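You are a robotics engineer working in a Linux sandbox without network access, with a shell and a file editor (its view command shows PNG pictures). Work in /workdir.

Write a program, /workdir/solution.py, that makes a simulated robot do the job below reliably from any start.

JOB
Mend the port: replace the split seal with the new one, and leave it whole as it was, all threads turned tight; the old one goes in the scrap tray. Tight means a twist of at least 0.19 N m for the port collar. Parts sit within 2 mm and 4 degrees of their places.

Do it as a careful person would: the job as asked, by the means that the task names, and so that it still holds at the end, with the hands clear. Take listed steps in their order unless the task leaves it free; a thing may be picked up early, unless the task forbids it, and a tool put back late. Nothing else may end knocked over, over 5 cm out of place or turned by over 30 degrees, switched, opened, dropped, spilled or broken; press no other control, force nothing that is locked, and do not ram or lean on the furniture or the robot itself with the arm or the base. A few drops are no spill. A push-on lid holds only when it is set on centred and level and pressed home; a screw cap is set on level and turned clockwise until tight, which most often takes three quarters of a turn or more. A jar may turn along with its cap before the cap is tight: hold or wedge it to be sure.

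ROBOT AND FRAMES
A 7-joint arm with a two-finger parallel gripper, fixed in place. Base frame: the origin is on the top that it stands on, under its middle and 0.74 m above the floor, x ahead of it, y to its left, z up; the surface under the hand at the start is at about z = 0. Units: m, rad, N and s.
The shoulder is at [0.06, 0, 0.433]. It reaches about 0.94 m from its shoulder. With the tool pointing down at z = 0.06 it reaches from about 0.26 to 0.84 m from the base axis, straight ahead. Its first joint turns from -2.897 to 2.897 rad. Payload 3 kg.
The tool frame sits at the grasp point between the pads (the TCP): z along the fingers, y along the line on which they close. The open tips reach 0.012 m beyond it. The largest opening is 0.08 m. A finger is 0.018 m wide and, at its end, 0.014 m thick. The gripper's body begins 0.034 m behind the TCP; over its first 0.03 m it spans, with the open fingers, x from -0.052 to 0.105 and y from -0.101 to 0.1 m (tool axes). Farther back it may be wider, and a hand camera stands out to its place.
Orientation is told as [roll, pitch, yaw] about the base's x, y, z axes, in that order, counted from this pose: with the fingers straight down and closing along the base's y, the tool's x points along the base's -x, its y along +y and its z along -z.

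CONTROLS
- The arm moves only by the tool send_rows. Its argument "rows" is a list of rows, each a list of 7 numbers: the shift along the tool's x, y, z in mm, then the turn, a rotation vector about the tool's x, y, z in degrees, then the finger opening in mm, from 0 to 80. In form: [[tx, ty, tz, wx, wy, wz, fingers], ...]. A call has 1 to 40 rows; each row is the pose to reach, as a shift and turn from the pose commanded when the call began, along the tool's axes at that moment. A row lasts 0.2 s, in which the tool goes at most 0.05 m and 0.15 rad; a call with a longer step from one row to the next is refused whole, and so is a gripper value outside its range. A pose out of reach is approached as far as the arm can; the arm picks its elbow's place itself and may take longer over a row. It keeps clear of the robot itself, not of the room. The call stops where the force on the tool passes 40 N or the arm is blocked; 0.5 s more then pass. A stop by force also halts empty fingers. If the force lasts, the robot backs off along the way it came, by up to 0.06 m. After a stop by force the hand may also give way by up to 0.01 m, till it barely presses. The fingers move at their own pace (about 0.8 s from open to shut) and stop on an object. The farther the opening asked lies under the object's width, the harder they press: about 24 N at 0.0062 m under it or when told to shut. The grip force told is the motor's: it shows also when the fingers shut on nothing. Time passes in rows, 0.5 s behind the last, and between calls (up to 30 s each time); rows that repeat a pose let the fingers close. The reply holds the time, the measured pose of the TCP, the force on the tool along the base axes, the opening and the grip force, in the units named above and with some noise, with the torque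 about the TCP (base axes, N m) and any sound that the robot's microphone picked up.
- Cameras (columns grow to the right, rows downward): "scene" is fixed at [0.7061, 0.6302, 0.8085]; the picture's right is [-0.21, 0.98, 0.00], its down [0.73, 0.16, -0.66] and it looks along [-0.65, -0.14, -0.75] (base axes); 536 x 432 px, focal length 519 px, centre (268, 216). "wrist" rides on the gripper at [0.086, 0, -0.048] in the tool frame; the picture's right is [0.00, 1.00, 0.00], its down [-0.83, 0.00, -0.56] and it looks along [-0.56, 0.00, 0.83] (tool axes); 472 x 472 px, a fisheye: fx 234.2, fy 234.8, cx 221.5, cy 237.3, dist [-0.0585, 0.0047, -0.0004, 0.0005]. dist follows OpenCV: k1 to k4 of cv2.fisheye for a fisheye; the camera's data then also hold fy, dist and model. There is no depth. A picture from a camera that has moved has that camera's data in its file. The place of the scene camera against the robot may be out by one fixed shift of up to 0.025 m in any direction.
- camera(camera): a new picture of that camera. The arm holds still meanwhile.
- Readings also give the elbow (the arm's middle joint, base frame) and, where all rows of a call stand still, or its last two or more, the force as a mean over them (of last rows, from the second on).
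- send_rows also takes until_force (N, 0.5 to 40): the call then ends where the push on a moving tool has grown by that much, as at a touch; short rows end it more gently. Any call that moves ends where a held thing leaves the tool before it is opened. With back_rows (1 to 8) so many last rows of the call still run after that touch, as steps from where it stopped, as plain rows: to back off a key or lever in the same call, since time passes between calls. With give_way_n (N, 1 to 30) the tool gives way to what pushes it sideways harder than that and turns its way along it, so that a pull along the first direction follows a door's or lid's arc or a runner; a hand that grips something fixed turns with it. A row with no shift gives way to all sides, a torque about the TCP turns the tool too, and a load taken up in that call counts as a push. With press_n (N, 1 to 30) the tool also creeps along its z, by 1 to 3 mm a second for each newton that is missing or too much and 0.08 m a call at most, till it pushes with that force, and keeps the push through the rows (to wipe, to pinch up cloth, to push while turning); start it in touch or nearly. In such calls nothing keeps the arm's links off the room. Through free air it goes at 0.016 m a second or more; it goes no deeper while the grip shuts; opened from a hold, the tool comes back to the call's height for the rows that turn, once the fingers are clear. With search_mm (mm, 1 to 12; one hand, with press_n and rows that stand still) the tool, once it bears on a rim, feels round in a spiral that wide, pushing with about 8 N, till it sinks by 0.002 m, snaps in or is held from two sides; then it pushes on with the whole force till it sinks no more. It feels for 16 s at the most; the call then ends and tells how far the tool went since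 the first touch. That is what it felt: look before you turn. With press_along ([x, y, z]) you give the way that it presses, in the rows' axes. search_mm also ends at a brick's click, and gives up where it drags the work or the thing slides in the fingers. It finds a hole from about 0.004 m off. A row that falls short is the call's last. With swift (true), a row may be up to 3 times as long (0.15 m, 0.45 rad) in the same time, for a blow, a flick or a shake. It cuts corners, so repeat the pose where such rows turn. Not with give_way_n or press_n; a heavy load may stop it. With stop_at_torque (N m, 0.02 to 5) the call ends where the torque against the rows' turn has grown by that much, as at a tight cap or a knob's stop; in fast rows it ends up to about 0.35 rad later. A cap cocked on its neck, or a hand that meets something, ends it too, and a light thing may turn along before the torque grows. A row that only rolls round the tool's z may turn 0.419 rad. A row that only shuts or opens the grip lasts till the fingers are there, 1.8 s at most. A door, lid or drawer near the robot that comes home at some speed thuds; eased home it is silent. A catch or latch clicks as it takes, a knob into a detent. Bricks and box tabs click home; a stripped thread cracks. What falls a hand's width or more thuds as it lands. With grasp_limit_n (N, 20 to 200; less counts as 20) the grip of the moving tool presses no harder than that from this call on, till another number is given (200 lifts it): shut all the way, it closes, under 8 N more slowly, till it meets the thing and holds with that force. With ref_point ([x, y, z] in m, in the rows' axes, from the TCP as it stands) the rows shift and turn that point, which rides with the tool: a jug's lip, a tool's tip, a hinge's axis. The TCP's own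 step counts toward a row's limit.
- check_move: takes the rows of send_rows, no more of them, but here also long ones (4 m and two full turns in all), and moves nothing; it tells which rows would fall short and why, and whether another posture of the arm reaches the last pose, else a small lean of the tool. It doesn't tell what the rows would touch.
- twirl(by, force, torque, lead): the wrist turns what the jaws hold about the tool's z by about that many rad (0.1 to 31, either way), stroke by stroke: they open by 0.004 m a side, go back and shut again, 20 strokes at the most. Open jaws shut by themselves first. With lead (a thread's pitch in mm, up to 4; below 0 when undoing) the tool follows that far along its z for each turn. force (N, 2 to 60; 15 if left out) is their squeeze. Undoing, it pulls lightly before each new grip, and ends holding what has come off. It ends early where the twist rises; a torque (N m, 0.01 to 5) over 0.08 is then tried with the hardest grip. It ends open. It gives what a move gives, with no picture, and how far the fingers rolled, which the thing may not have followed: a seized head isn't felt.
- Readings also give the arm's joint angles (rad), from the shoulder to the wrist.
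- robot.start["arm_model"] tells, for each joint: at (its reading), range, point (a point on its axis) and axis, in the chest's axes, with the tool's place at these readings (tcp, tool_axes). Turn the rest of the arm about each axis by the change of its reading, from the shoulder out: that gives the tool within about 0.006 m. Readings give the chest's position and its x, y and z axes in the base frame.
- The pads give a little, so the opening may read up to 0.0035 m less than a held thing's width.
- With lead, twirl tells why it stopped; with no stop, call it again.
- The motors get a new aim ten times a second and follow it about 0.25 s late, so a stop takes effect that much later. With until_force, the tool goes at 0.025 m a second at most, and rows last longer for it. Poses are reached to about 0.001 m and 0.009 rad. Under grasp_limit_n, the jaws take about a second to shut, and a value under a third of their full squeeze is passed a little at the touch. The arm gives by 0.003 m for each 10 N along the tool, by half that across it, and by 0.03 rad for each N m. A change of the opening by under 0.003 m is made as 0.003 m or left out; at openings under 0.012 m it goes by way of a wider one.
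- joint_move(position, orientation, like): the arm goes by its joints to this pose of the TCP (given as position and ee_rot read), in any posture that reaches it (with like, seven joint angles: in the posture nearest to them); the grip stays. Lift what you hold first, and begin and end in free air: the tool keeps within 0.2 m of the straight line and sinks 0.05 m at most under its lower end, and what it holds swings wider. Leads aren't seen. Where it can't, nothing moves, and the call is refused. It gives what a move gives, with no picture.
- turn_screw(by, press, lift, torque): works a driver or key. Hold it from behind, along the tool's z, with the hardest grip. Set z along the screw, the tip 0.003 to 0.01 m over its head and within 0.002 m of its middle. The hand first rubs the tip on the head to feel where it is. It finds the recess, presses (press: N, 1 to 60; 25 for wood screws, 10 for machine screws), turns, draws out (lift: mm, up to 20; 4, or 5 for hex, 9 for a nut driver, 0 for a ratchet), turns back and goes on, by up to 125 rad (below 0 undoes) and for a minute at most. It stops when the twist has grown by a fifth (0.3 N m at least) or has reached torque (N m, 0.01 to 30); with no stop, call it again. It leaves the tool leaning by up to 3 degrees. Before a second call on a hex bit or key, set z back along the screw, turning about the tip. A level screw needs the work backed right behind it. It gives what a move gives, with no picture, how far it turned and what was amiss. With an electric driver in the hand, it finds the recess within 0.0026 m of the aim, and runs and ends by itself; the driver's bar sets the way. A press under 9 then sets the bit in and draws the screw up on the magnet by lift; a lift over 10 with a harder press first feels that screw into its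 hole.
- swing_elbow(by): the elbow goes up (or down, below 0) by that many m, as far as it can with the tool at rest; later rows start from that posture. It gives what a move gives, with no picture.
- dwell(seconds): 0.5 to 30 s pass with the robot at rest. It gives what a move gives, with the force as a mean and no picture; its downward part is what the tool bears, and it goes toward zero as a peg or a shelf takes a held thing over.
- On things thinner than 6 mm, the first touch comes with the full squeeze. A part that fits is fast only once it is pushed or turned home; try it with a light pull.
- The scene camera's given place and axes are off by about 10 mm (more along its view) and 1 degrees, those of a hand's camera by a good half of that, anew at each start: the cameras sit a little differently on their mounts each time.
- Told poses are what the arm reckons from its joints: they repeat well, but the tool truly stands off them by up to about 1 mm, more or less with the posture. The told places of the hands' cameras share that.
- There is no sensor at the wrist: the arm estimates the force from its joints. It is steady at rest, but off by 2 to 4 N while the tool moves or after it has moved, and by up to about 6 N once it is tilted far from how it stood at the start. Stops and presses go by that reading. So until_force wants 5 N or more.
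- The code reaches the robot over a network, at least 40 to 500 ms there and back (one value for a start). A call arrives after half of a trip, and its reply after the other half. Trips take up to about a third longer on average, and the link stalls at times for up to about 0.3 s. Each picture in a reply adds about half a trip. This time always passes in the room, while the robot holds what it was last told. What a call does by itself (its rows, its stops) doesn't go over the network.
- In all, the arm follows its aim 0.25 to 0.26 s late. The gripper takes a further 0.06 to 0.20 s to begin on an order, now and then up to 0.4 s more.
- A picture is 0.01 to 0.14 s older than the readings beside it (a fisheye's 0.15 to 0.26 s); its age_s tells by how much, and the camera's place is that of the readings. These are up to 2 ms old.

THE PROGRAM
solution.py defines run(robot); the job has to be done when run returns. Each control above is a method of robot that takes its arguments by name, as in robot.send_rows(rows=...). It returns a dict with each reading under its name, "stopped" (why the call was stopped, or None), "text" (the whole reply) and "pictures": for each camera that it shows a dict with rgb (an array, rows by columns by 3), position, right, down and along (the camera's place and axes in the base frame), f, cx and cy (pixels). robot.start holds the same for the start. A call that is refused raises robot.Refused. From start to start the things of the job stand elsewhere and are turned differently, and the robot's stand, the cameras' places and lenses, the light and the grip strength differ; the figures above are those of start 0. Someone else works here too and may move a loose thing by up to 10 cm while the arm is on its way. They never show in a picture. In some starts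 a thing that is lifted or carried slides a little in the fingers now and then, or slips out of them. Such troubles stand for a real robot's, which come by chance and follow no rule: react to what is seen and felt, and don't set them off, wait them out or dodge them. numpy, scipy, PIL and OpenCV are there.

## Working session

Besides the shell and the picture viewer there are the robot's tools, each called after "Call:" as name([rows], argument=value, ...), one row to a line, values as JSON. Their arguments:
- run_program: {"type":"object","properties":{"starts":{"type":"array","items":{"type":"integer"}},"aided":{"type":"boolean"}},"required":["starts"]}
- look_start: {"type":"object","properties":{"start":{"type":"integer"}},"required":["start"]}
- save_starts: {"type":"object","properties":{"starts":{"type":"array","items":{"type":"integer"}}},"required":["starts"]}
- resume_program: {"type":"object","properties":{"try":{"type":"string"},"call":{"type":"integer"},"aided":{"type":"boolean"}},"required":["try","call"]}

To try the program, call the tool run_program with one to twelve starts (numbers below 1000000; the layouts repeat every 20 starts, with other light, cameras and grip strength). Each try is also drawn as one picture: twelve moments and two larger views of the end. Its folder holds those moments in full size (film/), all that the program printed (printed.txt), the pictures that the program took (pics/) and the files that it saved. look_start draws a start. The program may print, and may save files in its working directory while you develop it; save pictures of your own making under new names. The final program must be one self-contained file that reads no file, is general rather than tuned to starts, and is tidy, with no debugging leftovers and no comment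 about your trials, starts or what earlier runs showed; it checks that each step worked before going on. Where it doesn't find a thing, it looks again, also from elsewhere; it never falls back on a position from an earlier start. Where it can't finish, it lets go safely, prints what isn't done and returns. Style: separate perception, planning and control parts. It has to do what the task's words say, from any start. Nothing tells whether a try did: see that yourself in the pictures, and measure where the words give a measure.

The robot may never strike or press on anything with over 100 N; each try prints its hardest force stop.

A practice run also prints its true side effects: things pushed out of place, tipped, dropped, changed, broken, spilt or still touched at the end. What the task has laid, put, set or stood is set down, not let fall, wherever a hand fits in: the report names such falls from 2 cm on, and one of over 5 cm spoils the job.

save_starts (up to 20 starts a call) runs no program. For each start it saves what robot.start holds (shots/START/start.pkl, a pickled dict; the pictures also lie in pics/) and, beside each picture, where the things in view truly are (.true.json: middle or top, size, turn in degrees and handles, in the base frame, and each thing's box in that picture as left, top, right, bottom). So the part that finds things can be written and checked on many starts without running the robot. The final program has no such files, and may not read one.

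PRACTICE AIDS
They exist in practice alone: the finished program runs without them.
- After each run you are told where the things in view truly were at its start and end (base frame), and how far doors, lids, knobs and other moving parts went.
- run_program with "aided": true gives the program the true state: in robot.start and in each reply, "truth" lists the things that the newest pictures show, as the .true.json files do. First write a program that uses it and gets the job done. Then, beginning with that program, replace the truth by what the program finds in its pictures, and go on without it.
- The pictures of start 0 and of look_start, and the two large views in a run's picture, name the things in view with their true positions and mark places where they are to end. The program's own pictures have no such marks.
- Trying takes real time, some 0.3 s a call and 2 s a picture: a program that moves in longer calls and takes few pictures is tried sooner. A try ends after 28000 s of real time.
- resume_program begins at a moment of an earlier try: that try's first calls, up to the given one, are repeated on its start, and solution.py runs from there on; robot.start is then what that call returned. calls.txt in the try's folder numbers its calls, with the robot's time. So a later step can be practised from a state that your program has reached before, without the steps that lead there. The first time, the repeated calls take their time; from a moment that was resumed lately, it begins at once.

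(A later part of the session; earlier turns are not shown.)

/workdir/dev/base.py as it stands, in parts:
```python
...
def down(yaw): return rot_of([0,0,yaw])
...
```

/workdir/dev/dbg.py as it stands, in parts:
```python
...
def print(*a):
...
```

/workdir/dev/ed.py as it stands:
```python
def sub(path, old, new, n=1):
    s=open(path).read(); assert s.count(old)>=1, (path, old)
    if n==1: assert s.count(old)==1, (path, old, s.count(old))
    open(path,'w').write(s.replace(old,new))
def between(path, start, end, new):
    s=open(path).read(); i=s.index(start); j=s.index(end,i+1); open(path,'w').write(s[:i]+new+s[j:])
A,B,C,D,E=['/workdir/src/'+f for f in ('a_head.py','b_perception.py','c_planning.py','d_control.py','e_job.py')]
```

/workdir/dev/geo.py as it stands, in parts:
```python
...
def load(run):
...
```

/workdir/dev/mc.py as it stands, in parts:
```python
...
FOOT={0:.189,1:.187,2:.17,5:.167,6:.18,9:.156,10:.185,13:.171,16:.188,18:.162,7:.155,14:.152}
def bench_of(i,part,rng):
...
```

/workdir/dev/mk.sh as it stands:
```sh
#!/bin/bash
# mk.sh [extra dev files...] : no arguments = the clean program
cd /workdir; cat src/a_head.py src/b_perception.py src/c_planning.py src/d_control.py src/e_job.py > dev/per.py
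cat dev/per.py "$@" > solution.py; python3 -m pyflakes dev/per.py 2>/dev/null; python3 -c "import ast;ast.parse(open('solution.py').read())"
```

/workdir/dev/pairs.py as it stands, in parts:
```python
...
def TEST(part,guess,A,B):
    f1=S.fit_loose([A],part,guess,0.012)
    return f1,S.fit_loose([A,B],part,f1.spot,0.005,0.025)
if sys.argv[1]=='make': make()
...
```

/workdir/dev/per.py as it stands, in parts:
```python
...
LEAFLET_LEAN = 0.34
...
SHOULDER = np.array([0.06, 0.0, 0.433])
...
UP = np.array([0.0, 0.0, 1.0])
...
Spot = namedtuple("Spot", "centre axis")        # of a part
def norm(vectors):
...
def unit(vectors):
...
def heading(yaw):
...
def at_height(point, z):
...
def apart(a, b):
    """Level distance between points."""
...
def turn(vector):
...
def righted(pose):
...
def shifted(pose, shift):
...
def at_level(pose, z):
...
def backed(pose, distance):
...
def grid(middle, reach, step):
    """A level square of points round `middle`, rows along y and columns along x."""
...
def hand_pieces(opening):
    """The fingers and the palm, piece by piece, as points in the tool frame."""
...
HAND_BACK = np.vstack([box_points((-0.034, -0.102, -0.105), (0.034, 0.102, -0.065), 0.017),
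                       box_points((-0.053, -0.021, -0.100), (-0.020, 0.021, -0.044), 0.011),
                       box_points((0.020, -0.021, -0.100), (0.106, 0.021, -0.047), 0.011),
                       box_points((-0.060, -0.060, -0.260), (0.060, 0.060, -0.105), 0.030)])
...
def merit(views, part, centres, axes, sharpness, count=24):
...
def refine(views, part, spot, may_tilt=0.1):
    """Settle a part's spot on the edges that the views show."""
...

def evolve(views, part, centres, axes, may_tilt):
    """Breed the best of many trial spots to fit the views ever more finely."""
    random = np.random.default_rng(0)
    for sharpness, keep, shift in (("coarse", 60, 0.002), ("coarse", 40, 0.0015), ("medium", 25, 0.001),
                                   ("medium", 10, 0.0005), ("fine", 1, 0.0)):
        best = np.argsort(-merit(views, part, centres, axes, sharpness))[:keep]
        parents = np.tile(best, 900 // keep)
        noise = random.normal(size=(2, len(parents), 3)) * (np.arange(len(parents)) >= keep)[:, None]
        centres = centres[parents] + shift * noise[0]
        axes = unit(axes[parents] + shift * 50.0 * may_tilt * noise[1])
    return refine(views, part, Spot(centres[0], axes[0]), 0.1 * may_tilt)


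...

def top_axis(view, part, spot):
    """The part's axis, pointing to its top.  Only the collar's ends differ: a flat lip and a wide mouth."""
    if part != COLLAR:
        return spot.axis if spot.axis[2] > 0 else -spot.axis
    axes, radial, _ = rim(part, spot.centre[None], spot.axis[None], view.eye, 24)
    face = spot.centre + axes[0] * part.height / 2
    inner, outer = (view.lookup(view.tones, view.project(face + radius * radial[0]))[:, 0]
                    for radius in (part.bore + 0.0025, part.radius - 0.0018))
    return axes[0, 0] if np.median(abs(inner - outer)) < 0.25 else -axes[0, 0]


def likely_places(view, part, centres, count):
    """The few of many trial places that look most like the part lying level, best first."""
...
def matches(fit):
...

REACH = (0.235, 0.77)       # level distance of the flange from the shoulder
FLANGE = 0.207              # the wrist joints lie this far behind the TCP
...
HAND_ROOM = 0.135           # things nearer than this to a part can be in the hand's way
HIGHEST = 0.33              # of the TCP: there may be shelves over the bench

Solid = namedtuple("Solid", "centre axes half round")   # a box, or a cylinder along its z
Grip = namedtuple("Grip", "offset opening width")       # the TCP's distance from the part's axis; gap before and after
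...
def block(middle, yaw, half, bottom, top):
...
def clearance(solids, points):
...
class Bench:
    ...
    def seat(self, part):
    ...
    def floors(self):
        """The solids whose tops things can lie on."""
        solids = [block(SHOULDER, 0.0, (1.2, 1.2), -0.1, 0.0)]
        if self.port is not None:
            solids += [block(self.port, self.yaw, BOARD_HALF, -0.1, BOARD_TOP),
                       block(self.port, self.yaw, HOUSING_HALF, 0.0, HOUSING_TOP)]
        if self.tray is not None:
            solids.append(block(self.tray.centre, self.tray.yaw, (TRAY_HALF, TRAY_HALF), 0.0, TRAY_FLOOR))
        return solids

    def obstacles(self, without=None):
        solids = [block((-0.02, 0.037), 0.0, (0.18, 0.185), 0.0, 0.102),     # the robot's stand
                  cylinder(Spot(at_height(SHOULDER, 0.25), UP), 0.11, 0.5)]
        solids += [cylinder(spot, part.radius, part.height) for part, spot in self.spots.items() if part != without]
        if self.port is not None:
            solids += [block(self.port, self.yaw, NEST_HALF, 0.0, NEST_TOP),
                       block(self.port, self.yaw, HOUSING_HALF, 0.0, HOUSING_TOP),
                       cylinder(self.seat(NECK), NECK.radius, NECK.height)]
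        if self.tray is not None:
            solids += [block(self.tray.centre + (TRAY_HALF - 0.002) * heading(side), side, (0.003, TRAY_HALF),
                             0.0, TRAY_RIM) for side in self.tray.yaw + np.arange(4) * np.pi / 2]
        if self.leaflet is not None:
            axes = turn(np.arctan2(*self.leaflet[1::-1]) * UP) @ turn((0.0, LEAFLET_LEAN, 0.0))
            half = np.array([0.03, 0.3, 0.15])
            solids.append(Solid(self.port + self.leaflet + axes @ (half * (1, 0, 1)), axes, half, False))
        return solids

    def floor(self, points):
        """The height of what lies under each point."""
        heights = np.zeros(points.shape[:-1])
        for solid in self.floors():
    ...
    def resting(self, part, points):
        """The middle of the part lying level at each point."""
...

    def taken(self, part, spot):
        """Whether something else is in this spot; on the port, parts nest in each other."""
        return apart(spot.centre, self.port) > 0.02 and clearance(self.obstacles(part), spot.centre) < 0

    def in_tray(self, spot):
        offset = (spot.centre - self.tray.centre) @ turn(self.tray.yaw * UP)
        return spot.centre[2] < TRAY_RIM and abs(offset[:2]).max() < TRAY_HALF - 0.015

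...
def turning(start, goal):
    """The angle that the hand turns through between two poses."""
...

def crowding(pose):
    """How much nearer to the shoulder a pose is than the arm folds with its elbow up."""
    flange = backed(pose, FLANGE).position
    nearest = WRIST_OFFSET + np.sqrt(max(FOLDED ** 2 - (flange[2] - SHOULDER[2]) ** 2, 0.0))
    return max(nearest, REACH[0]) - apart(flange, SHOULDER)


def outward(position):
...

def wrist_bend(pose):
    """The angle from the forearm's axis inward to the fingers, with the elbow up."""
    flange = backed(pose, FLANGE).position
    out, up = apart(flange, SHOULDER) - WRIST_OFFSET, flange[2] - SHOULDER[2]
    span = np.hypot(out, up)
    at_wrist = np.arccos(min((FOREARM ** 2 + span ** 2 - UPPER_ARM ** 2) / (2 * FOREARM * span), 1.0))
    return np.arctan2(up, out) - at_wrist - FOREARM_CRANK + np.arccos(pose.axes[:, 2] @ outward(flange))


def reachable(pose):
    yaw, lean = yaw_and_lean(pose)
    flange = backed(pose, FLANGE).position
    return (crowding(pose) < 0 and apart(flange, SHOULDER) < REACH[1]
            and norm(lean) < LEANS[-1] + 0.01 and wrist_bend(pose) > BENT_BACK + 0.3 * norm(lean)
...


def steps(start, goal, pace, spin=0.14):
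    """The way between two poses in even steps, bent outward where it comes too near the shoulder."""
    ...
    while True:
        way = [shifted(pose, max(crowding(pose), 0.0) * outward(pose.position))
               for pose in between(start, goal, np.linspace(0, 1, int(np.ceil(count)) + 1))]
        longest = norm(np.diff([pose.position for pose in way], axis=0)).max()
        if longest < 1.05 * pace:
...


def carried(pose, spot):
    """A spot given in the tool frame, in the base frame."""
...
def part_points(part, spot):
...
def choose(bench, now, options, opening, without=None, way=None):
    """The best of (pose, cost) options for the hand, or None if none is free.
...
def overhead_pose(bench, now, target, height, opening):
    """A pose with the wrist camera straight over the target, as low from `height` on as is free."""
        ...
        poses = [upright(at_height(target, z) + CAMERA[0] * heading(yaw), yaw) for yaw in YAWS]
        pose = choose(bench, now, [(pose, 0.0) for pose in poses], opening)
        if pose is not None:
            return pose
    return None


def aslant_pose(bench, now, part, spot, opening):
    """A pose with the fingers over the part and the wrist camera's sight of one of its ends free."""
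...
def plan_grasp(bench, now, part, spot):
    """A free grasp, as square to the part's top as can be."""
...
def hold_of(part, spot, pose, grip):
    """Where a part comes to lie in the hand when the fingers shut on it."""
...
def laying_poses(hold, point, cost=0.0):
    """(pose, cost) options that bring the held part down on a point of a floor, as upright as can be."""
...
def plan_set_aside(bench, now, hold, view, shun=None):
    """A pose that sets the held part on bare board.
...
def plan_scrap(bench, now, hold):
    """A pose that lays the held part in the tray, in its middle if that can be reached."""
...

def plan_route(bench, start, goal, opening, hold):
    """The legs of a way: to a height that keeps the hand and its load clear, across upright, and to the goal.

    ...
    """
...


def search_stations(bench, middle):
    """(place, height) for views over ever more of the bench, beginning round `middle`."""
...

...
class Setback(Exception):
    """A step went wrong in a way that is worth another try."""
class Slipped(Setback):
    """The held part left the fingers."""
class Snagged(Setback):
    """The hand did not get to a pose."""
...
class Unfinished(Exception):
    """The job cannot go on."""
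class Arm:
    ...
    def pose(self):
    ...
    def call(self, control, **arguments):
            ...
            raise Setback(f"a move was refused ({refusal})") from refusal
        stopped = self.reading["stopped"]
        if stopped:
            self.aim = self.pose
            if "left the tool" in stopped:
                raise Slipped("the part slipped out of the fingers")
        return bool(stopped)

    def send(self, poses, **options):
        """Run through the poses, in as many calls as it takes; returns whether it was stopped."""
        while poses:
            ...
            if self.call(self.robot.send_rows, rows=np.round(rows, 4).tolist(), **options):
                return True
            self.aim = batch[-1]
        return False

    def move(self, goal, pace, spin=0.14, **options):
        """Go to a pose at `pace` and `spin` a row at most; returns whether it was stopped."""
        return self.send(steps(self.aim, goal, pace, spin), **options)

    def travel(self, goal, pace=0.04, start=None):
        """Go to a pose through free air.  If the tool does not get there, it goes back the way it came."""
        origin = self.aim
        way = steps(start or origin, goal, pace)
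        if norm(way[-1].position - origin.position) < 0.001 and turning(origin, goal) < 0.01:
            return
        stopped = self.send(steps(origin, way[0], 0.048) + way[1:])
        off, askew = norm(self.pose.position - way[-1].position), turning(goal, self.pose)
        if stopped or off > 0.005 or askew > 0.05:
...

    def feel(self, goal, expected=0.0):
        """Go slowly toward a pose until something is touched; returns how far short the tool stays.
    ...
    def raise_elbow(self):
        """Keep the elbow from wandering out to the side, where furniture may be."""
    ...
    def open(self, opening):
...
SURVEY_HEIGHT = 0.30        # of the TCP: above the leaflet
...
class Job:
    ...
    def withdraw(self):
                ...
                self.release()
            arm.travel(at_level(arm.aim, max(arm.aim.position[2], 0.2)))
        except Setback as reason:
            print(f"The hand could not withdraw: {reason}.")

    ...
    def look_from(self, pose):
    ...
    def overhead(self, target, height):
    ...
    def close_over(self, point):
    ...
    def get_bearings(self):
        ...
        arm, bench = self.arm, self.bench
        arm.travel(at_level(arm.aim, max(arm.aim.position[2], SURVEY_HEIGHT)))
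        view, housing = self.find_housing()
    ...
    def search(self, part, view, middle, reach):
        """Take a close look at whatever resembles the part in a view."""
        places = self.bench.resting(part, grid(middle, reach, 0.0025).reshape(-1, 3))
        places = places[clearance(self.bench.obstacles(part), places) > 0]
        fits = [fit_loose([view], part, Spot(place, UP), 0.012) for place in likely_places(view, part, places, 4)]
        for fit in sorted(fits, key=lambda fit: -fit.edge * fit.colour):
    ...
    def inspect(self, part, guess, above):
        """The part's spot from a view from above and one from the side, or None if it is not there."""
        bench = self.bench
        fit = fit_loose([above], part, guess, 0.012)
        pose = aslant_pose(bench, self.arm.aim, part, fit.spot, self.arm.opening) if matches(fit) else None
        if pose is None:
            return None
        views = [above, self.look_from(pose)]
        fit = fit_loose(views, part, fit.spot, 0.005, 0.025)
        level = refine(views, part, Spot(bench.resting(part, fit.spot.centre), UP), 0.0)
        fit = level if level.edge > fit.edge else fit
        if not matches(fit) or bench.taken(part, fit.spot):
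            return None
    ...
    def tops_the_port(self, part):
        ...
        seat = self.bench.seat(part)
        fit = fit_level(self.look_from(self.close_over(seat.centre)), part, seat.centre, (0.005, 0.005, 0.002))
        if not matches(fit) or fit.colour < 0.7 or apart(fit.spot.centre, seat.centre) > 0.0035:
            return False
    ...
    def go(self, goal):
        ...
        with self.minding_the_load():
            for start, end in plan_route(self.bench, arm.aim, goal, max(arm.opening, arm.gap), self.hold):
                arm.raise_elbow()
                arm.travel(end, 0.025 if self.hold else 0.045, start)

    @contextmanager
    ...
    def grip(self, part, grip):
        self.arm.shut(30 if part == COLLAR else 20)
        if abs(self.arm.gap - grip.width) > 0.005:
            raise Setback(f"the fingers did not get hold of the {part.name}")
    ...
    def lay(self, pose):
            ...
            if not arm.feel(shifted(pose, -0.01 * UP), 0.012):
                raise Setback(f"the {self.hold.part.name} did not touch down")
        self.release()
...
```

```bash
cd /workdir && grep -v -e fit_loose -e fit_level -e came_along -e inspect runs/035_start36/trace.txt | sed -E 's/ +/ /g' | cut -c1-190 | grep -n '' | tail -n 100 | head -48
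```

```text
128: [c459 p67] find port window -> [ 291.3 -617.5 15.5] t0.0 | T [ 291. -618. 15.] t0
129: [c459 p67] plan_grasp port window -> [ 291.3 -617.5 24.8] y1.31 l0 o55 | T [ 291. -618. 15.] t0
130: [c466 p67] feel -> 0.0000 
131: [c468 p67] take port window -> None | T [ 291. -618. 30.] t0
132: [c468 p67] plan_set_aside -> [ 291.5 -418.4 24.8] y-1.31 l0 
133: DROP port window from [ 296.6 -563.9 102.4]
134: [c471 p67] lay -> EXC Slipped('provoked port window') 
135: [c471 p67] take new seal -> EXC Slipped('provoked port window') | T [ 370. -620. 28.] t90
136:[c471 p67] fit new seal -> EXC Slipped('provoked port window') | T [ 370. -620. 28.] t90
137: note provoked port window
138:[c472 p67] get_free -> True 
139: [c483 p70] search new seal -> [ 370.7 -619.2 29.1] t89.8 | T [ 370. -620. 28.] t90
140: [c483 p70] find new seal -> [ 370.7 -619.2 29.1] t89.8 | T [ 370. -620. 28.] t90
141: [c483 p70] plan_grasp new seal -> [ 356.6 -613.8 37.4] y1.10 l20 o16 | T [ 370. -620. 28.] t90
142: [c490 p70] feel -> 0.0000 
143: [c492 p70] take new seal -> None | T [ 376. -602. 12.] t0
144: [c492 p70] plan_set_aside -> [ 302.2 -605.2 25.8] y-0.52 l42 
145: [c498 p70] feel -> 0.0000 
146: [c498 p70] lay -> EXC Setback('the new seal did not touch down') 
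147:[c498 p70] fit new seal -> EXC Setback('the new seal did not touch down') | T [ 376. -602. 12.] t0
148:Trying again: the new seal did not touch down.
149: [c498 p70] plan_set_aside -> [ 302.2 -605.2 25.8] y-0.52 l42 
150: [c500 p70] lay -> EXC Snagged('a pose was out of reach') 
151:Trying again: a pose was out of reach.
152: [c500 p70] plan_set_aside -> [ 205.2 -535.2 23.6] y-2.88 l49 
153: [c502 p70] lay -> EXC Snagged('a pose was out of reach') 
154:Trying again: a pose was out of reach.
155: [c502 p70] plan_set_aside -> [ 205.2 -535.2 23.6] y-2.88 l49 
156: [c504 p70] lay -> EXC Snagged('a pose was out of reach') 
157:Trying again: a pose was out of reach.
158: [c504 p70] plan_set_aside -> [ 205.2 -535.2 23.6] y-2.88 l49 
159: [c506 p70] lay -> EXC Snagged('a pose was out of reach') 
160:Trying again: a pose was out of reach.
161: [c506 p70] plan_set_aside -> [ 205.2 -535.2 23.6] y-2.88 l49 
162: [c508 p70] lay -> EXC Snagged('a pose was out of reach') 
163:Trying again: a pose was out of reach.
164: [c508 p70] plan_set_aside -> [ 205.2 -535.2 23.6] y-2.88 l49 
165: [c510 p70] lay -> EXC Snagged('a pose was out of reach') 
166:Trying again: a pose was out of reach.
167: [c510 p70] plan_set_aside -> [ 205.2 -535.2 23.6] y-2.88 l49 
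168: [c512 p70] lay -> EXC Snagged('a pose was out of reach') 
169:Trying again: a pose was out of reach.
170: [c512 p70] plan_set_aside -> [ 205.2 -535.2 23.6] y-2.88 l49 
171: [c514 p70] lay -> EXC Snagged('a pose was out of reach') 
172:Trying again: a pose was out of reach.
173: [c514 p70] plan_set_aside -> [ 205.2 -535.2 23.6] y-2.88 l49 
174: [c516 p70] lay -> EXC Snagged('a pose was out of reach') 
175:Trying again: a pose was out of reach.
```

```bash
cd /workdir && python3 dev/joints.py 035_start36 489 506 | cut -c1-260; python3 - <<'E'
import pickle
L=pickle.load(open('/workdir/runs/035_start36/log.pkl','rb'))
for i in (498,499,500,501): print(i,L[i][1]['text'][:420].replace('\n',' | '))
E
```

```text
489 send 7 [ 358. -620.   53.] z.out -0.35 z.side 0.03 q [-1.23  1.26  0.18  0.99 -0.16  1.26 -2.17] F [0.6 0.1 5.4] 
490 send 9 [ 356. -614.   38.] z.out -0.35 z.side 0.03 q [-1.23  1.28  0.18  1.01 -0.16  1.23 -2.17] F [ 0.1 -0.2  0.3] 
491 send 2 [ 357. -614.   37.] z.out -0.35 z.side 0.03 q [-1.23  1.28  0.18  1.01 -0.16  1.22 -2.17] F [ 0.2 -0.1  0.2] 
492 send 3 [ 359. -619.   51.] z.out -0.35 z.side 0.03 q [-1.23  1.26  0.18  0.99 -0.16  1.25 -2.17] F [-0.8 -0.8 -1.1] 
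493 send 1 [ 358. -618.   63.] z.out -0.35 z.side 0.03 q [-1.24  1.23  0.18  1.03 -0.16  1.25 -2.17] F [-0.5  0.5  0.9] 
494 send 6 [ 358. -619.   64.] z.out -0.00 z.side 0.00 q [-1.26  1.    0.16  1.53 -0.23  0.63 -2.1 ] F [-1.3 -0.4  0. ] 
495 send 12 [ 302. -606.   64.] z.out 0.00 z.side 0.00 q [-1.06  0.92 -0.13  1.7   0.21  0.53 -0.8 ] F [ 0.6 -0.9  0.4] 
496 send 11 [ 301. -605.   63.] z.out -0.52 z.side -0.41 q [-0.93  1.42 -0.34  0.75 -0.04  1.62 -0.56] F [0.4 0.  0.7] 
497 send 1 [ 302. -605.   43.] z.out -0.53 z.side -0.42 q [-0.97  1.56 -0.33  0.52 -0.03  1.71 -0.56] F [0.9 1.7 1.1] 
498 send 14 [ 302. -603.   31.] z.out -0.53 z.side -0.42 q [-0.96  1.6  -0.36  0.48  0.    1.71 -0.56] F [-0.6  0.7  1.8] 
499 send 2 [ 302. -603.   80.] z.out -0.53 z.side -0.41 q [-0.9   1.36 -0.37  0.83 -0.01  1.61 -0.57] F [-0.3  1.4  1.3] 
500 send 4 [ 302. -604.   32.] z.out -0.52 z.side -0.42 q [-0.96  1.59 -0.36  0.5  -0.    1.7  -0.56] F [0.5 0.5 1.6] 
501 send 3 [ 301. -602.  104.] z.out -0.53 z.side -0.41 q [-0.88  1.29 -0.37  0.91 -0.03  1.61 -0.58] F [0.6 0.8 1.1] 
502 send 5 [ 302. -604.   36.] z.out -0.52 z.side -0.42 q [-0.96  1.56 -0.35  0.56 -0.01  1.68 -0.55] F [0.5 0.5 2.1] 
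503 send 3 [ 302. -604.  108.] z.out -0.52 z.side -0.41 q [-0.89  1.28 -0.36  0.92 -0.03  1.61 -0.58] F [0.4 1.6 0.4] 
504 send 5 [ 301. -604.   34.] z.out -0.52 z.side -0.41 q [-0.95  1.54 -0.34  0.59 -0.02  1.66 -0.55] F [ 0.2 -0.7  1.8] 
505 send 3 [ 302. -603.  107.] z.out -0.52 z.side -0.41 q [-0.89  1.28 -0.36  0.92 -0.04  1.6  -0.58] F [0.5 0.7 0.1] 
498 time_s: 703.5 | position: [0.3017, -0.603, 0.0314] | ee_rot: [-0.002, 0.735, -0.524] | contact_force: [-0.6, 0.7, 1.8] | moment: [0.02, -0.44, 0.28] | finger_gap: 0.0 | grip_force: 33.6 | joint angles: [-0.965, 1.604, -0.363, 0.482, 0.002, 1.709, -0.555] | elbow: [0.2141, -0.2739, 0.3448] | out of reach, approached as far as the arm can: row 7 (row 7: the arm is stretched; short by 0.003 m and 0.0 rad) | joints allow a turn about the to
499 time_s: 710.0 | position: [0.302, -0.6031, 0.0804] | ee_rot: [0.0, 0.733, -0.522] | contact_force: [-0.3, 1.4, 1.3] | moment: [-0.13, -0.23, 0.06] | finger_gap: 0.0 | grip_force: 34.1 | joint angles: [-0.895, 1.36, -0.372, 0.833, -0.012, 1.611, -0.574] | elbow: [0.2399, -0.2721, 0.4239] | joints allow a turn about the tool's z of: [2.793, -3.142] | chest position: [-0.0001, -0.0, 0.4329] | chest axes: [[1.0, 0.0, 0.0], [0.0, 1.0, 0.0], [0
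500 time_s: 711.7 | position: [0.3015, -0.6035, 0.032] | ee_rot: [-0.002, 0.733, -0.524] | contact_force: [0.5, 0.5, 1.6] | moment: [-0.08, 0.02, 0.11] | finger_gap: 0.0 | grip_force: 33.9 | joint angles: [-0.963, 1.592, -0.358, 0.504, -0.003, 1.696, -0.555] | elbow: [0.2161, -0.275, 0.349] | out of reach, approached as far as the arm can: row 4 (row 4: the arm is stretched; short by 0.017 m and 0.0 rad) | joints allow a turn about the tool
501 time_s: 719.3 | position: [0.301, -0.6025, 0.1041] | ee_rot: [0.0, 0.733, -0.522] | contact_force: [0.6, 0.8, 1.1] | moment: [-0.21, -0.01, 0.1] | finger_gap: 0.0 | grip_force: 33.9 | joint angles: [-0.883, 1.286, -0.37, 0.908, -0.028, 1.607, -0.581] | elbow: [0.2431, -0.2701, 0.4477] | joints allow a turn about the tool's z of: [2.793, -3.316] | chest position: [-0.0001, -0.0, 0.4329] | chest axes: [[1.0, 0.0, 0.0], [0.0, 1.0, 0.0], [0.0
```

```bash
cd /workdir && cat > dev/t_gap.py <<'E'
import sys,glob,pickle,re,numpy as np,collections
G=collections.defaultdict(list); O=collections.Counter()
for d in sorted(glob.glob('runs/03[145]_*')+glob.glob('runs/029_*')):
    try: L=pickle.load(open(d+'/log.pkl','rb'))
    except Exception: continue
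    for i,(tag,r) in enumerate(L):
        m=re.search(r'out of reach[^|\n]*short by ([\d.]+) m and ([\d.]+)',r.get('text',''))
        if m and '031' not in d: O[(d[5:],tag.split('/')[-1],m.group(1),m.group(2))]+=1
        k=re.search(r'take:([^/]*)$',tag)
        if k and 'grasp_limit_n' in r.get('args',{}):
            j=i
            while j+1<len(L) and 'take:' in L[j+1][0]: j+=1
            rr=[x for _,x in L[i:j+1] if 'finger_gap' in x]
            G[k.group(1)].append((round(r['finger_gap']*1e3,1),round(rr[-1]['finger_gap']*1e3,1)))
for k,v in G.items():
    v=np.array(v); print(k,len(v),'shut',np.percentile(v[:,0],[0,2,10,50,90,100]),'after',np.percentile(v[:,1],[0,2,10,50,90,100]), [tuple(x) for x in v if x.min()<2.5])
for k,v in list(O.items())[:20]: print(k,v)
for s in range(20):
    st=pickle.load(open(f'shots/{s}/start.pkl','rb')); j=st['arm_model']
    if s==0: print({k:(v if k!='joints' else v[:2]) for k,v in j.items()} if isinstance(j,dict) else j[:2])
    print(s,st.get('chest position',None) or [st[k] for k in st if 'chest' in k][:1],end='; ')
E
python3 dev/t_gap.py 2>&1 | cut -c1-1500
```

```text
port collar 407 shut [ 0.  49.8 50.  50.6 50.9 51.2] after [ 0.  49.6 50.4 50.8 51.  65.7] [(np.float64(0.0), np.float64(0.0)), (np.float64(0.0), np.float64(0.0)), (np.float64(0.0), np.float64(0.0))]
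pressure ring 96 shut [37.5 37.6 37.8 38.7 38.9 39.2] after [37.5 37.6 37.8 38.7 39.  55.3] []
port window 113 shut [ 0.   0.  38.2 39.2 39.4 51. ] after [ 0.    0.   38.12 39.2  39.4  55.4 ] [(np.float64(0.0), np.float64(0.0)), (np.float64(0.0), np.float64(0.0)), (np.float64(0.0), np.float64(0.0)), (np.float64(0.0), np.float64(0.0))]
split seal 86 shut [0.   4.67 4.8  5.05 5.3  8.  ] after [ 0.   4.7  4.8  5.   5.3 16.1] [(np.float64(0.0), np.float64(0.0))]
new seal 264 shut [0.  4.9 5.  5.3 5.6 6.9] after [0.  4.9 5.  5.3 5.6 6.9] [(np.float64(2.4), np.float64(2.4)), (np.float64(0.0), np.float64(0.0))]
('035_start36', 'feel', '0.003', '0.0') 1
('035_start36', 'lay', '0.017', '0.0') 3
('035_start36', 'lay', '0.018', '0.0') 4
('035_start36', 'lay', '0.019', '0.0') 17
('035_start36', '', '0.004', '0.0') 1
('035_start36', '', '0.006', '0.0') 1
('035_start36', '', '0.016', '0.0') 1
{'at': [1.09973, -0.16162, 0.02461, 2.47907, 0.00593, 0.82467, 1.11823], 'range': [[-2.86234, 2.86234], [-1.72788, 1.72788], [-2.86234, 2.86234], [0.10472, 3.03687], [-2.86234, 2.86234], [-0.57596, 3.12414], [-3.64774, 2.07694]], 'point': [[0.06, 0.0, 0.0], [0.06, 0.0, 0.0], [0.0369, -0.0453, 0.3119], [0.0721, 0.0282, 0.3252], [0.2188, 0.3325, 0.1249], [0.2188, 0.3325, 0.1249], [0.257, 0.4117, 0.0179]], 'axis': [[0.0, 0.0, 1.0], [-0.8911, 0.4538, 0.0], [-0.073, -0.1434, 0.987], [-0.9018, 0.4321, -0.0039], [0.3195, 0.6607, -0.6792], [-0.9001, 0.4357, 0.0004], [-0.0006, -0.0003, -1.0]], 'slides': [False, False, False, False, False, False, False], 'tcp': [0.257, 0.4117, -0.0821], 'tool_axes': [[-1.0, -0.0017, 0.0006], [-0.0017, 1.0, -0.0003], [-0.0006, -0.0003, -1.0]]}
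0 [0.0001, -0.0, 0.433]; 1 [-0.0, -0.0001, 0.433]; 2 [0.0001, -0.0001, 0.4328]; 3 [0.0, 0.0002, 0.433]; 4 [0.0001, -0.0, 0.4331]; 5 [0.0001, 0.0001, 0.4329]; 6 [0.0001, -0.0001, 0.433]; 7 [-0.0001, 0.0001, 0.433]; 8 [-0.0001, 0.0, 0.4329]; 9 [0.0004, 0.0, 0.4331]; 10 [0.0001, 0.0001, 0.4329]; 11 [0.0002, 0.0001, 0.433]; 12 [0.0, -0.0002, 0.4331]; 13 [-0.0001, -0.0, 0.4331]; 14 [-0.0002, -0.0001, 0.4328]; 15 [0.0001, 0.0, 0.433]; 16 [-0.0, -0.0002, 0.433]; 17 [-0.0, -0.0, 0.433]; 18 [0.0, -0.0002, 0.433]; 19 [-0.0001, -0.0002, 0.433]; 
```

```bash
cd /workdir && PYTHONPATH=dev python3 - <<'E'
from ed import *
# ---- perception: floor prior
between(B,'def evolve(','def top_axis(','''def evolve(views, part, centres, axes, floor=None):
    """Breed the best of many trial spots to fit the views ever more finely.

    Given the `floor` as a function of place, the part may tilt as long as it does not sink in.
    """
    random = np.random.default_rng(0)
    for sharpness, keep, shift in (("coarse", 60, 0.002), ("coarse", 40, 0.0015), ("medium", 25, 0.001),
                                   ("medium", 10, 0.0005), ("fine", 1, 0.0)):
        scores = merit(views, part, centres, axes, sharpness)
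        if floor:
            scores -= centres[:, 2] < floor(centres) + part.height / 2 - 0.004
        parents = np.tile(np.argsort(-scores)[:keep], 900 // keep)
        noise = shift * random.normal(size=(2, len(parents), 3)) * (np.arange(len(parents)) >= keep)[:, None]
        centres = centres[parents] + noise[0]
        axes = unit(axes[parents] + (50.0 if floor else 0.0) * noise[1])
    return refine(views, part, Spot(centres[0], axes[0]), 0.1 if floor else 0.0)


def fit_level(view, part, guess, spread):
    """The best fit of a level part within `spread` (per base axis) of a guessed centre."""
    centres = guess + np.random.default_rng(0).uniform(-1, 1, (1500, 3)) * spread
    return evolve([view], part, centres, np.tile(UP, (len(centres), 1)))


def fit_loose(views, part, guess, floor, spread=0.012, depth=0.0):
    """The best fit of a part that may lie any way near a guessed spot, or `depth` off it along the first sight."""
    random = np.random.default_rng(0)
    count = 6000
    centres = (guess.centre + random.uniform(-spread, spread, (count, 3))
               + random.uniform(-depth, depth, (count, 1)) * unit(guess.centre - views[0].eye))
    kinds = [UP, guess.axis, heading(random.uniform(0, np.pi, count)), unit(random.normal(size=(count, 3)))]
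    axes = np.choose(random.integers(len(kinds), size=(count, 1)), kinds)
    return evolve(views, part, centres, unit(axes + 0.05 * random.normal(size=(count, 3))), floor)


''')
sub(E,'fit_loose([view], part, Spot(place, UP), 0.012) for place in likely_places(view, part, places, 4)]','fit_loose([view], part, Spot(place, UP), bench.floor) for place in likely_places(view, part, places, 4)]')
sub(E,'''        places = self.bench.resting(part, grid(middle, reach, 0.0025).reshape(-1, 3))
        places = places[clearance(self.bench.obstacles(part), places) > 0]
''','''        bench = self.bench
        places = bench.resting(part, grid(middle, reach, 0.0025).reshape(-1, 3))
        places = places[clearance(bench.obstacles(part), places) > 0]
''')
sub(E,'fit_loose([above], part, guess, 0.012)','fit_loose([above], part, guess, bench.floor)')
sub(E,'fit_loose(views, part, fit.spot, 0.005, 0.025)','fit_loose(views, part, fit.spot, bench.floor, 0.005, 0.025)')
sub(E,'if not matches(fit) or bench.taken(part, fit.spot):','if not matches(fit) or not bench.can_rest(part, fit.spot):')
between(C,'    def taken(','    def in_tray(','''    def can_rest(self, part, spot):
        """Whether the part would be borne in this spot, and not be inside anything; on the port, parts nest."""
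        points, others = part_points(part, spot), self.obstacles(part)
        over_floor = clearance(self.floors(), points).min()
        return (over_floor > -0.007 and min(over_floor, clearance(others, points).min()) < 0.012
                and (apart(spot.centre, self.port) < 0.02 or clearance(others, spot.centre) > 0))

''')
# ---- wall and shelves behind the leaflet
between(C,'        if self.leaflet is not None:\n            axes','        return solids\n\n    def floor(','''        if self.leaflet is not None:
            yaw = np.arctan2(self.leaflet[1], self.leaflet[0])
            axes = turn(yaw * UP) @ turn((0.0, LEAFLET_LEAN, 0.0))
            half = np.array([0.03, 0.3, 0.15])
            foot = self.port + self.leaflet
            solids += [Solid(foot + axes @ (half * (1, 0, 1)), axes, half, False),
                       block(foot + 0.36 * heading(yaw), yaw, (0.3, 0.6), 0.0, 1.0),        # the wall behind it
                       block(foot + 0.3 * heading(yaw), yaw, (0.3, 0.6), UNDER_SHELVES, 1.0)]
''')
sub(C,'''HIGHEST = 0.33              # of the TCP: there may be shelves over the bench
''','''HIGHEST = 0.33              # of the TCP: there may be shelves over the bench
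UNDER_SHELVES = 0.5         # how high the wrist may come over the leaflet
''')
sub(C,'REACH = (0.235, 0.77)       # level distance of the flange from the shoulder','NEAREST = 0.235             # level distance of the flange from the shoulder\nFARTHEST = 0.785            # its distance with the arm all but stretched')
sub(C,'max(nearest, REACH[0])','max(nearest, NEAREST)')
sub(C,'apart(flange, SHOULDER) < REACH[1]','norm(flange - SHOULDER) < FARTHEST')
sub(C,'''        pose = choose(bench, now, [(pose, 0.0) for pose in poses], opening)
        if pose is not None:
            return pose
    return None


def aslant''','''        pose = choose(bench, now, [(pose, 2 * apart(pose.position, now.position)) for pose in poses], opening)
        if pose is not None:
            return pose
    return None


def aslant''')
# ---- routes
between(C,'def plan_route(','def search_stations(','''def free_height(solids, pose, points, lowest):
    """The least height from `lowest` on at which points of the tool stay clear of the solids."""
    height = lowest
    while height < HIGHEST:
        lack = 0.010 - clearance(solids, at_height(pose.position, height) + points @ pose.axes.T).min()
        if lack <= 0:
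            break
        height += max(lack, 0.003)
    return min(height, HIGHEST)


def plan_route(bench, start, goal, opening, hold):
    """The legs of a way, each a list of poses: up, upright, across, into the goal's lean, and down.

    A load is carried low, yet stays clear even if it slides down to the tips.
    """
    load = [part_points(hold.part, hold.spot) + slide * UP for slide in (0.0, hold.part.depth)] if hold else []
    points = np.vstack(hand_pieces(opening) + [HAND_BACK] + load)
    solids = bench.obstacles() + bench.floors()
    lowest = np.clip(0.0 if hold else 0.14, *sorted((start.position[2], goal.position[2])))
    pace = 0.015 if hold else 0.03
    stops = [at_level(pose, lowest) for pose in (start, righted(start), righted(goal), goal)]
    legs = [stops[:1]] + [steps(*leg, pace) for leg in zip(stops, stops[1:])]

    track = [pose for leg in legs for pose in leg]
    needs = np.array([free_height(solids, pose, points, lowest) for pose in track])
    gone = np.cumsum([0.0] + [apart(a.position, b.position) for a, b in zip(track, track[1:])])
    heights = iter((needs - abs(gone[:, None] - gone)).max(1))      # no steeper than one in one
    legs = [[at_level(pose, next(heights)) for pose in leg] for leg in legs]
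    return [steps(start, legs[0][0], pace)] + legs[1:] + [steps(legs[-1][-1], goal, pace)]


''')
sub(E,'''            for start, end in plan_route(self.bench, arm.aim, goal, max(arm.opening, arm.gap), self.hold):
                arm.raise_elbow()
                arm.travel(end, 0.025 if self.hold else 0.045, start)
''','''            for leg in plan_route(self.bench, arm.aim, goal, max(arm.opening, arm.gap), self.hold):
                arm.raise_elbow()
                arm.follow(leg)
''')
between(D,'    def travel(','    def feel(','''    def follow(self, way):
        """Go through poses in free air.  If the tool does not get to the last, it goes back the way it came."""
        origin, goal = self.aim, way[-1]
        if difference(origin, goal) < 0.001:
            return
        way = steps(origin, way[0], 0.048) + way[1:]
        try:
            if self.send(way) or difference(self.pose, goal) > 0.007:
                raise Snagged("the arm was stopped on its way", goal)
        except Snagged as snag:
            self.aim = self.pose
            back = way[:np.argmin([difference(self.aim, pose) for pose in way])][::-1] + [origin]
            self.send(steps(self.aim, back[0], 0.02) + back[1:])
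            raise Snagged(str(snag), goal) from snag
        self.aim, = between(goal, self.pose, [1.0 if difference(self.pose, goal) > 0.002 else 0.4])

    def travel(self, goal, pace):
        self.follow(steps(self.aim, goal, pace))

''')
sub(D,'''                return True
            self.aim = batch[-1]
''','''                return True
            if "out of reach" in self.reading["text"]:
                self.aim = self.pose
                raise Snagged("a pose was out of reach", batch[-1])
            self.aim = batch[-1]
''')
sub(D,'''        stopped = self.reading["stopped"]
        if stopped:
            self.aim = self.pose
            if "left the tool" in stopped:
                raise Slipped("the part slipped out of the fingers")
        return bool(stopped)
''','''        stopped = self.reading["stopped"]
        if stopped:
            self.aim = self.pose
        if "heard: crash" in self.reading["text"]:
            raise Unfinished("something was heard to break")
        if stopped and "left the tool" in stopped:
            raise Slipped("the part slipped out of the fingers")
        return bool(stopped)
''')
sub(C,'''def crowding(pose):''','''def difference(a, b):
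    """How far the hand's edge lies apart in two poses."""
    return np.hypot(norm(a.position - b.position), 0.1 * turning(a, b))


def crowding(pose):''')
sub(E,'arm.travel(at_level(arm.aim, max(arm.aim.position[2], 0.2)))','arm.travel(at_level(arm.aim, max(arm.aim.position[2], 0.2)), 0.03)')
sub(E,'arm.travel(at_level(arm.aim, max(arm.aim.position[2], SURVEY_HEIGHT)))','arm.travel(at_level(arm.aim, max(arm.aim.position[2], SURVEY_HEIGHT)), 0.03)')
sub(E,'if abs(self.arm.gap - grip.width) > 0.005:','if abs(self.arm.gap - grip.width) > 0.005 or self.arm.gap < 0.001:')
sub(E,'''                raise Setback(f"the {self.hold.part.name} did not touch down")''','''                raise Slipped(f"the {self.hold.part.name} did not touch down")''')
sub(E,'''        fit = fit_level(self.look_from(self.close_over(seat.centre)), part, seat.centre, (0.005, 0.005, 0.002))
''','''        view = self.look_from(self.overhead(seat.centre, part.seat + 0.03))
        fit = fit_level(view, part, seat.centre, (0.005, 0.005, 0.002))
''')
for f in ('dev/pairs.py','dev/pairshow.py'):
    s=open(f).read().replace('guess,0.012)','guess,lambda p:0.0)').replace('f1.spot,0.005,0.025)','f1.spot,lambda p:0.0,0.005,0.025)'); open(f,'w').write(s)
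E
dev/mk.sh; grep -n "travel(" src/*.py | cut -c1-140; python3 - <<'E'
import pickle
L=pickle.load(open('/workdir/runs/035_start49/log.pkl','rb'))
print(L[212][1]['text'][-400:])
E
```

```text
src/d_control.py:98:    def travel(self, goal, pace):
src/e_job.py:125:            arm.travel(at_level(arm.aim, max(arm.aim.position[2], 0.2)), 0.03)
src/e_job.py:149:        arm.travel(at_level(arm.aim, max(arm.aim.position[2], SURVEY_HEIGHT)), 0.03)
src/e_job.py:316:        arm.travel(above, 0.005)
src/e_job.py:333:            arm.travel(backed(grasp.pose, part.depth + 0.008), 0.006)
src/e_job.py:343:            arm.travel(backed(arm.aim, 0.035 if on_port and part == COLLAR else 0.015), 0.005)
src/e_job.py:389:        arm.travel(backed(arm.aim, 0.01), 0.01)
src/e_job.py:411:                arm.travel(pose, 0.005)
src/e_job.py:441:        self.arm.travel(shifted(self.arm.aim, (depth + 0.012) * UP), 0.008)
src/e_job.py:481:        arm.travel(shifted(arm.aim, (COLLAR.depth + 0.012) * UP), 0.008)
ntact_force: [0.5, -0.4, 0.0]
mean force: [0.5, -0.42, 0.03]
moment: [0.0, -0.09, -0.14]
finger_gap: 0.0553
grip_force: 0.1
joint angles: [-1.581, 0.328, -0.094, 2.869, -0.483, -0.061, -1.187]
elbow: [0.051, -0.18, 0.7061]
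joints allow a turn about the tool's z of: [4.538, -3.142]
chest position: [0.0001, -0.0002, 0.4329]
chest axes: [[1.0, 0.0, 0.0], [0.0, 1.0, 0.0], [0.0, 0.0, 1.0]]
heard: crash
```

```bash
cd /workdir && PYTHONPATH=dev python3 - <<'E'
from ed import *
between(C,'def free_height(','def plan_route(','''def free_height(solids, pose, points, height):
    """The least height from this one on at which points of the tool stay clear of the solids, or clearest."""
    trials = []
    while True:
        place = uncrowded(at_level(pose, height)).position
        lack = max(0.010 - clearance(solids, place + points @ pose.axes.T).min(), 0.0)
        trials.append((np.ceil(lack / 0.002), height))
        height += max(lack, 0.003)
        if not lack or height > HIGHEST:
            return min(trials)[1]


''')
sub(C,'''        way = [shifted(pose, max(crowding(pose), 0.0) * outward(pose.position))
               for pose in between(start, goal, np.linspace(0, 1, int(np.ceil(count)) + 1))]
''','''        way = [uncrowded(pose) for pose in between(start, goal, np.linspace(0, 1, int(np.ceil(count)) + 1))]
''')
sub(C,'''def wrist_bend(pose):''','''def uncrowded(pose):
    return shifted(pose, max(crowding(pose), 0.0) * outward(pose.position))


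def wrist_bend(pose):''')
sub(C,'block(foot + 0.36 * heading(yaw), yaw, (0.3, 0.6), 0.0, 1.0),        # the wall behind it','block(foot + 0.38 * heading(yaw), yaw, (0.3, 0.6), 0.0, 1.0),      # the wall behind it')
sub(D,'''        origin, goal = self.aim, way[-1]
        if difference(origin, goal) < 0.001:
            return
        way = steps(origin, way[0], 0.048) + way[1:]
''','''        origin = self.aim
        way = [pose for step in zip([origin] + way, way) for pose in steps(*step, 0.047)]
        goal = way[-1]
        if difference(origin, goal) < 0.001:
            return
''')
sub(E,'''        except Setback as reason:
            print(f"The hand could''','''        except (Setback, Unfinished) as reason:
            print(f"The hand could''')
E
dev/mk.sh; cat dev/mc.py | head -60
```

```text
# mc.py N : how often a fallen part can be grasped
import sys; sys.path.insert(0,'dev')
import numpy as np, per as S, layouts, pickle, time, os
from collections import Counter
from multiprocessing import Pool
np.set_printoptions(precision=0,suppress=True,linewidth=200)
ORI=[S.UP]+[S.turn(t*S.heading(a))@S.UP for t in np.radians(np.arange(5,56,5)) for a in np.linspace(0,2*np.pi,16,endpoint=False)]
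ROT=np.array([S.turn(S.swing(S.UP,a)) for a in ORI])
FOOT={0:.189,1:.187,2:.17,5:.167,6:.18,9:.156,10:.185,13:.171,16:.188,18:.162,7:.155,14:.152}
def bench_of(i,part,rng):
    T=layouts.truth(i); h=T.get('teal dive housing') or layouts.truth(1)['teal dive housing']
    b=S.Bench(); b.port=np.array([*h['centre'][:2],0]); b.yaw=np.radians(h['yaw']); al,ac=S.heading(b.yaw),S.heading(b.yaw+np.pi/2); b.leaflet=ac*(FOOT[i]-.002)
    off=(-0.04,-0.11) if i in (0,19) else (0.2,-0.025)
    b.tray=S.Patch(S.at_height(b.port+off[0]*al+off[1]*ac,S.TRAY_RIM),b.yaw,.09,.09)
    order=[S.COLLAR,S.RING,S.WINDOW,S.NEW_SEAL]
    k=order.index(S.NEW_SEAL if part.soft else part)
    for p in order[k+1:]: b.spots[p]=b.seat(p)
    S.bare_board=lambda v,pl,r: np.ones(len(pl),bool)
    now=S.upright(S.at_height(b.port,.12),S.bearing(b.port)+S.WRIST_MIDDLE)
    for p in order[:k]:
        hold=S.Hold(p,S.Spot(np.array([0,0,S.TIP-p.depth+p.height/2]),-S.UP),2*p.radius+.015)
        pose=S.plan_set_aside(b,now,hold,None); b.spots[p]=S.carried(pose,hold.spot)
    return b,now
def height(b,xy,foot):
    z=np.zeros(xy.shape[:-1]); P=np.concatenate([xy,z[...,None]],-1)
    for s in b.obstacles()+b.floors():
        if abs(s.axes[2,2])<.99: continue
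        l=abs((P-s.centre)@s.axes); ins=(S.norm(l[...,:2])<s.half[0]) if s.round else (l[...,:2]<s.half[:2]).all(-1)
        z=np.where(ins,np.maximum(z,s.centre[2]+s.half[-1]),z)
    return np.maximum(z,((P-b.port)@S.unit(b.leaflet)-foot)/.34)
def settle(b,part,xy,foot):
    a=np.linspace(0,2*np.pi,40,endpoint=False)
    pts=np.vstack([r*S.heading(a)+z*S.UP for r,z in ([(part.radius,-part.height/2),(part.radius,part.height/2),(part.radius-.003,-part.height/2)]+[(r,-part.height/2-part.foot) for r in (.0155,.01,.005) if part.foot])])
    W=pts@ROT.transpose(0,2,1); z=(height(b,xy+W[...,:2],foot)-W[...,2]).max(1); k=z.argmin()
    return S.Spot(np.array([*xy,z[k]]),ORI[k])
def cases(i,n):
    rng=np.random.default_rng(i); out=[]
    for part in (S.WINDOW,S.RING,S.NEW_SEAL):
        b,now=bench_of(i,part,rng); foot=FOOT[i]; al,ac=S.heading(b.yaw),S.unit(b.leaflet)
        m=0
        while m<n:
            x,y=rng.normal(0,.11),rng.normal(0,.07)
            y=min(y,foot-rng.uniform(.005,.03)); p=b.port+x*al+y*ac
            if S.apart(p,b.port)<.012 or S.clearance(b.obstacles()[:2],p+.01*S.UP)<.02: continue
            sp=settle(b,part,p[:2],foot)
            t=np.degrees(S.tilt(sp.axis))
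            if t>50 or (sp.centre[2]>.035 and (abs(x)>.046 or abs(y)>.033)) or (t>3 and rng.random()<.6): continue
            out.append((i,part.name,sp,x,y)); m+=1
    return out
PARTS={p.name:p for p in (S.WINDOW,S.RING,S.NEW_SEAL)}
def one(args):
    i,n=args; f=f'/tmp/mc_{i}_{n}.pkl'
    if not os.path.exists(f): pickle.dump([(a,b,tuple(c),x,y) for a,b,c,x,y in cases(i,n)],open(f,'wb'))
    res=[]; B={}
    for _,name,sp,x,y in pickle.load(open(f,'rb')):
        part=PARTS[name]; sp=S.Spot(*sp)
        if name not in B: B[name]=bench_of(i,part,None)
        import copy; b,now=copy.deepcopy(B[name]); b.spots[part]=sp
        if hasattr(b,'make_room'): b.make_room(part,sp)
        t0=time.process_time(); g=S.plan_grasp(b,now,part,sp); dt=time.process_time()-t0
```

```bash
cd /workdir && cat > dev/routes.py <<'E'
# routes.py : nominal carries in all layouts, checked for step size, room and reach
import sys; sys.path.insert(0,'dev')
import numpy as np, time, re
src=open('dev/mc.py').read(); exec(src[:src.index('def height(')])
def check(b,start,goal,op,hold,tag):
    t=time.process_time(); legs=S.plan_route(b,start,goal,op,hold); dt=time.process_time()-t
    way=[start]+[p for leg in legs for p in leg]; way=[start]+[p for s in zip(way,way[1:]) for p in S.steps(*s,0.047)]
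    pts=np.vstack(S.hand_pieces(op)+[S.HAND_BACK]+([S.part_points(hold.part,hold.spot)] if hold else []))
    fine=[p for s in zip(way,way[1:]) for p in S.steps(*s,0.005)]
    cl=min(S.clearance(b.obstacles()+b.floors(),p.position+pts@p.axes.T).min() for p in fine)
    st=max(S.norm(a.position-c.position) for a,c in zip(way,way[1:])); rch=all(S.reachable(S.shifted(p,.001*S.outward(p.position))) for p in way)
    if V or cl<.006 or st>.05 or not rch: print(tag,'n%d cl%.0f step%.0f reach%d t%.2f'%(len(way),cl*1e3,st*1e3,rch,dt),' '.join('%.0f/%.0f'%(S.apart(p.position,b.port)*1e3,p.position[2]*1e3) for p in way))
for i in sorted(FOOT):
    V=i==1
    b,now=bench_of(i,S.COLLAR,None); b.spots[S.COLLAR]=b.seat(S.COLLAR); del b.spots[S.NEW_SEAL]; b.spots[S.SPLIT_SEAL]=b.seat(S.SPLIT_SEAL)
    for part in (S.COLLAR,S.RING,S.WINDOW,S.SPLIT_SEAL):
        g=S.plan_grasp(b,now,part,b.spots[part]); hold=S.hold_of(part,b.spots.pop(part),g.pose,g.grip); now=S.backed(g.pose,.035 if part==S.COLLAR else .015)
        pose=S.plan_scrap(b,now,hold) if part.soft else S.plan_set_aside(b,now,hold,None); goal=S.shifted(pose,(part.depth+.012)*S.UP)
        check(b,now,goal,2*part.radius if not part.soft else .005,hold,f'{i} off {part.name}'); b.spots[part]=S.carried(pose,hold.spot); now=goal
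        nxt=S.overhead_pose(b,now,b.seat(S.RING).centre,.145,g.grip.opening); check(b,now,nxt,g.grip.opening,None,f'{i} empty'); now=nxt
    b.spots[S.NEW_SEAL]=b.seat(S.NEW_SEAL)
    for part,base in ((S.WINDOW,S.NEW_SEAL),(S.RING,S.WINDOW),(S.COLLAR,S.RING)):
        g=S.plan_grasp(b,now,part,b.spots[part]); hold=S.hold_of(part,b.spots.pop(part),g.pose,g.grip); now=S.backed(g.pose,.015)
        look=S.overhead_pose(b,now,b.seat(base).centre,base.seat+.03,0.0); check(b,now,look,2*part.radius,hold,f'{i} look {part.name}')
        under=S.at_height(b.port,part.seat-part.height/2-part.foot); lift=base.seat+base.height/2+base.foot+part.depth+.011-under[2]
        now=S.choose(b,look,S.laying_poses(hold,under+lift*S.UP),hold.opening); check(b,look,now,2*part.radius,hold,f'{i} on {part.name}'); b.spots[part]=b.seat(part)
E
python3 dev/routes.py | cut -c1-250
```

```text
1 off port collar n15 cl10 step20 reach1 t0.13 0/120 0/133 0/146 0/146 14/146 28/146 42/149 56/135 70/121 84/108 98/94 111/80 125/67 125/67 125/67
1 empty n22 cl18 step24 reach1 t0.04 125/67 125/92 125/116 125/140 125/140 122/140 119/140 117/140 114/140 111/140 109/140 106/140 103/140 101/140 98/140 96/140 93/140 91/140 88/140 86/140 86/140 86/145
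1 off pressure ring n14 cl14 step20 reach1 t0.13 0/110 0/114 0/114 13/114 27/114 41/114 54/100 68/86 82/82 96/68 111/54 125/40 125/40 125/40
1 empty n15 cl19 step31 reach1 t0.03 125/40 125/65 125/90 125/115 125/140 125/140 95/140 65/140 38/140 22/140 35/140 60/140 86/140 86/140 86/145
1 off port window n12 cl15 step20 reach1 t0.10 0/101 0/106 0/106 14/107 28/107 43/109 57/94 71/87 86/73 100/59 100/59 100/44
1 empty n31 cl18 step24 reach1 t0.07 100/44 100/68 100/92 100/116 100/140 100/140 99/140 99/140 98/140 98/140 97/140 96/140 96/140 95/140 95/140 94/140 93/140 93/140 92/140 91/140 91/140 90/140 90/140 89/140 88/140 88/140 87/140 87/140 86/140 86/140 
1 off split seal n18 cl9 step21 reach1 t0.14 17/94 17/97 17/97 22/97 33/97 45/94 59/82 73/77 87/63 101/50 115/50 130/60 144/60 159/60 174/60 189/45 189/45 189/44
1 empty n12 cl9 step28 reach1 t0.02 189/44 189/68 189/92 189/116 189/140 189/140 162/140 136/140 110/140 86/140 86/140 86/145
1 look port window n29 cl11 step11 reach1 t0.20 100/40 100/51 100/63 100/63 99/63 99/64 98/65 97/65 97/66 96/67 95/67 95/68 94/69 93/69 93/70 92/70 91/70 91/69 90/69 89/68 89/67 88/67 87/66 87/65 86/65 86/65 86/76 86/87 86/98
1 on port window n11 cl17 step17 reach1 t0.05 86/98 86/98 86/98 72/98 57/98 43/108 28/109 14/109 0/109 0/109 0/107
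1 look pressure ring n10 cl16 step15 reach1 t0.09 125/37 125/40 125/40 115/51 105/61 96/71 86/81 86/81 86/94 86/106
1 on pressure ring n11 cl18 step16 reach1 t0.05 86/106 86/106 86/106 71/106 57/106 42/114 28/114 14/114 0/114 0/114 0/115
1 look port collar n20 cl20 step22 reach1 t0.27 125/50 125/60 125/70 125/70 111/84 97/98 83/112 69/126 55/141 41/146 28/146 18/149 18/149 28/146 41/149 56/134 71/119 86/111 86/111 86/115
1 on port collar n11 cl19 step21 reach1 t0.08 86/115 86/115 86/115 71/117 57/132 42/146 28/146 14/146 0/146 0/146 0/147
```

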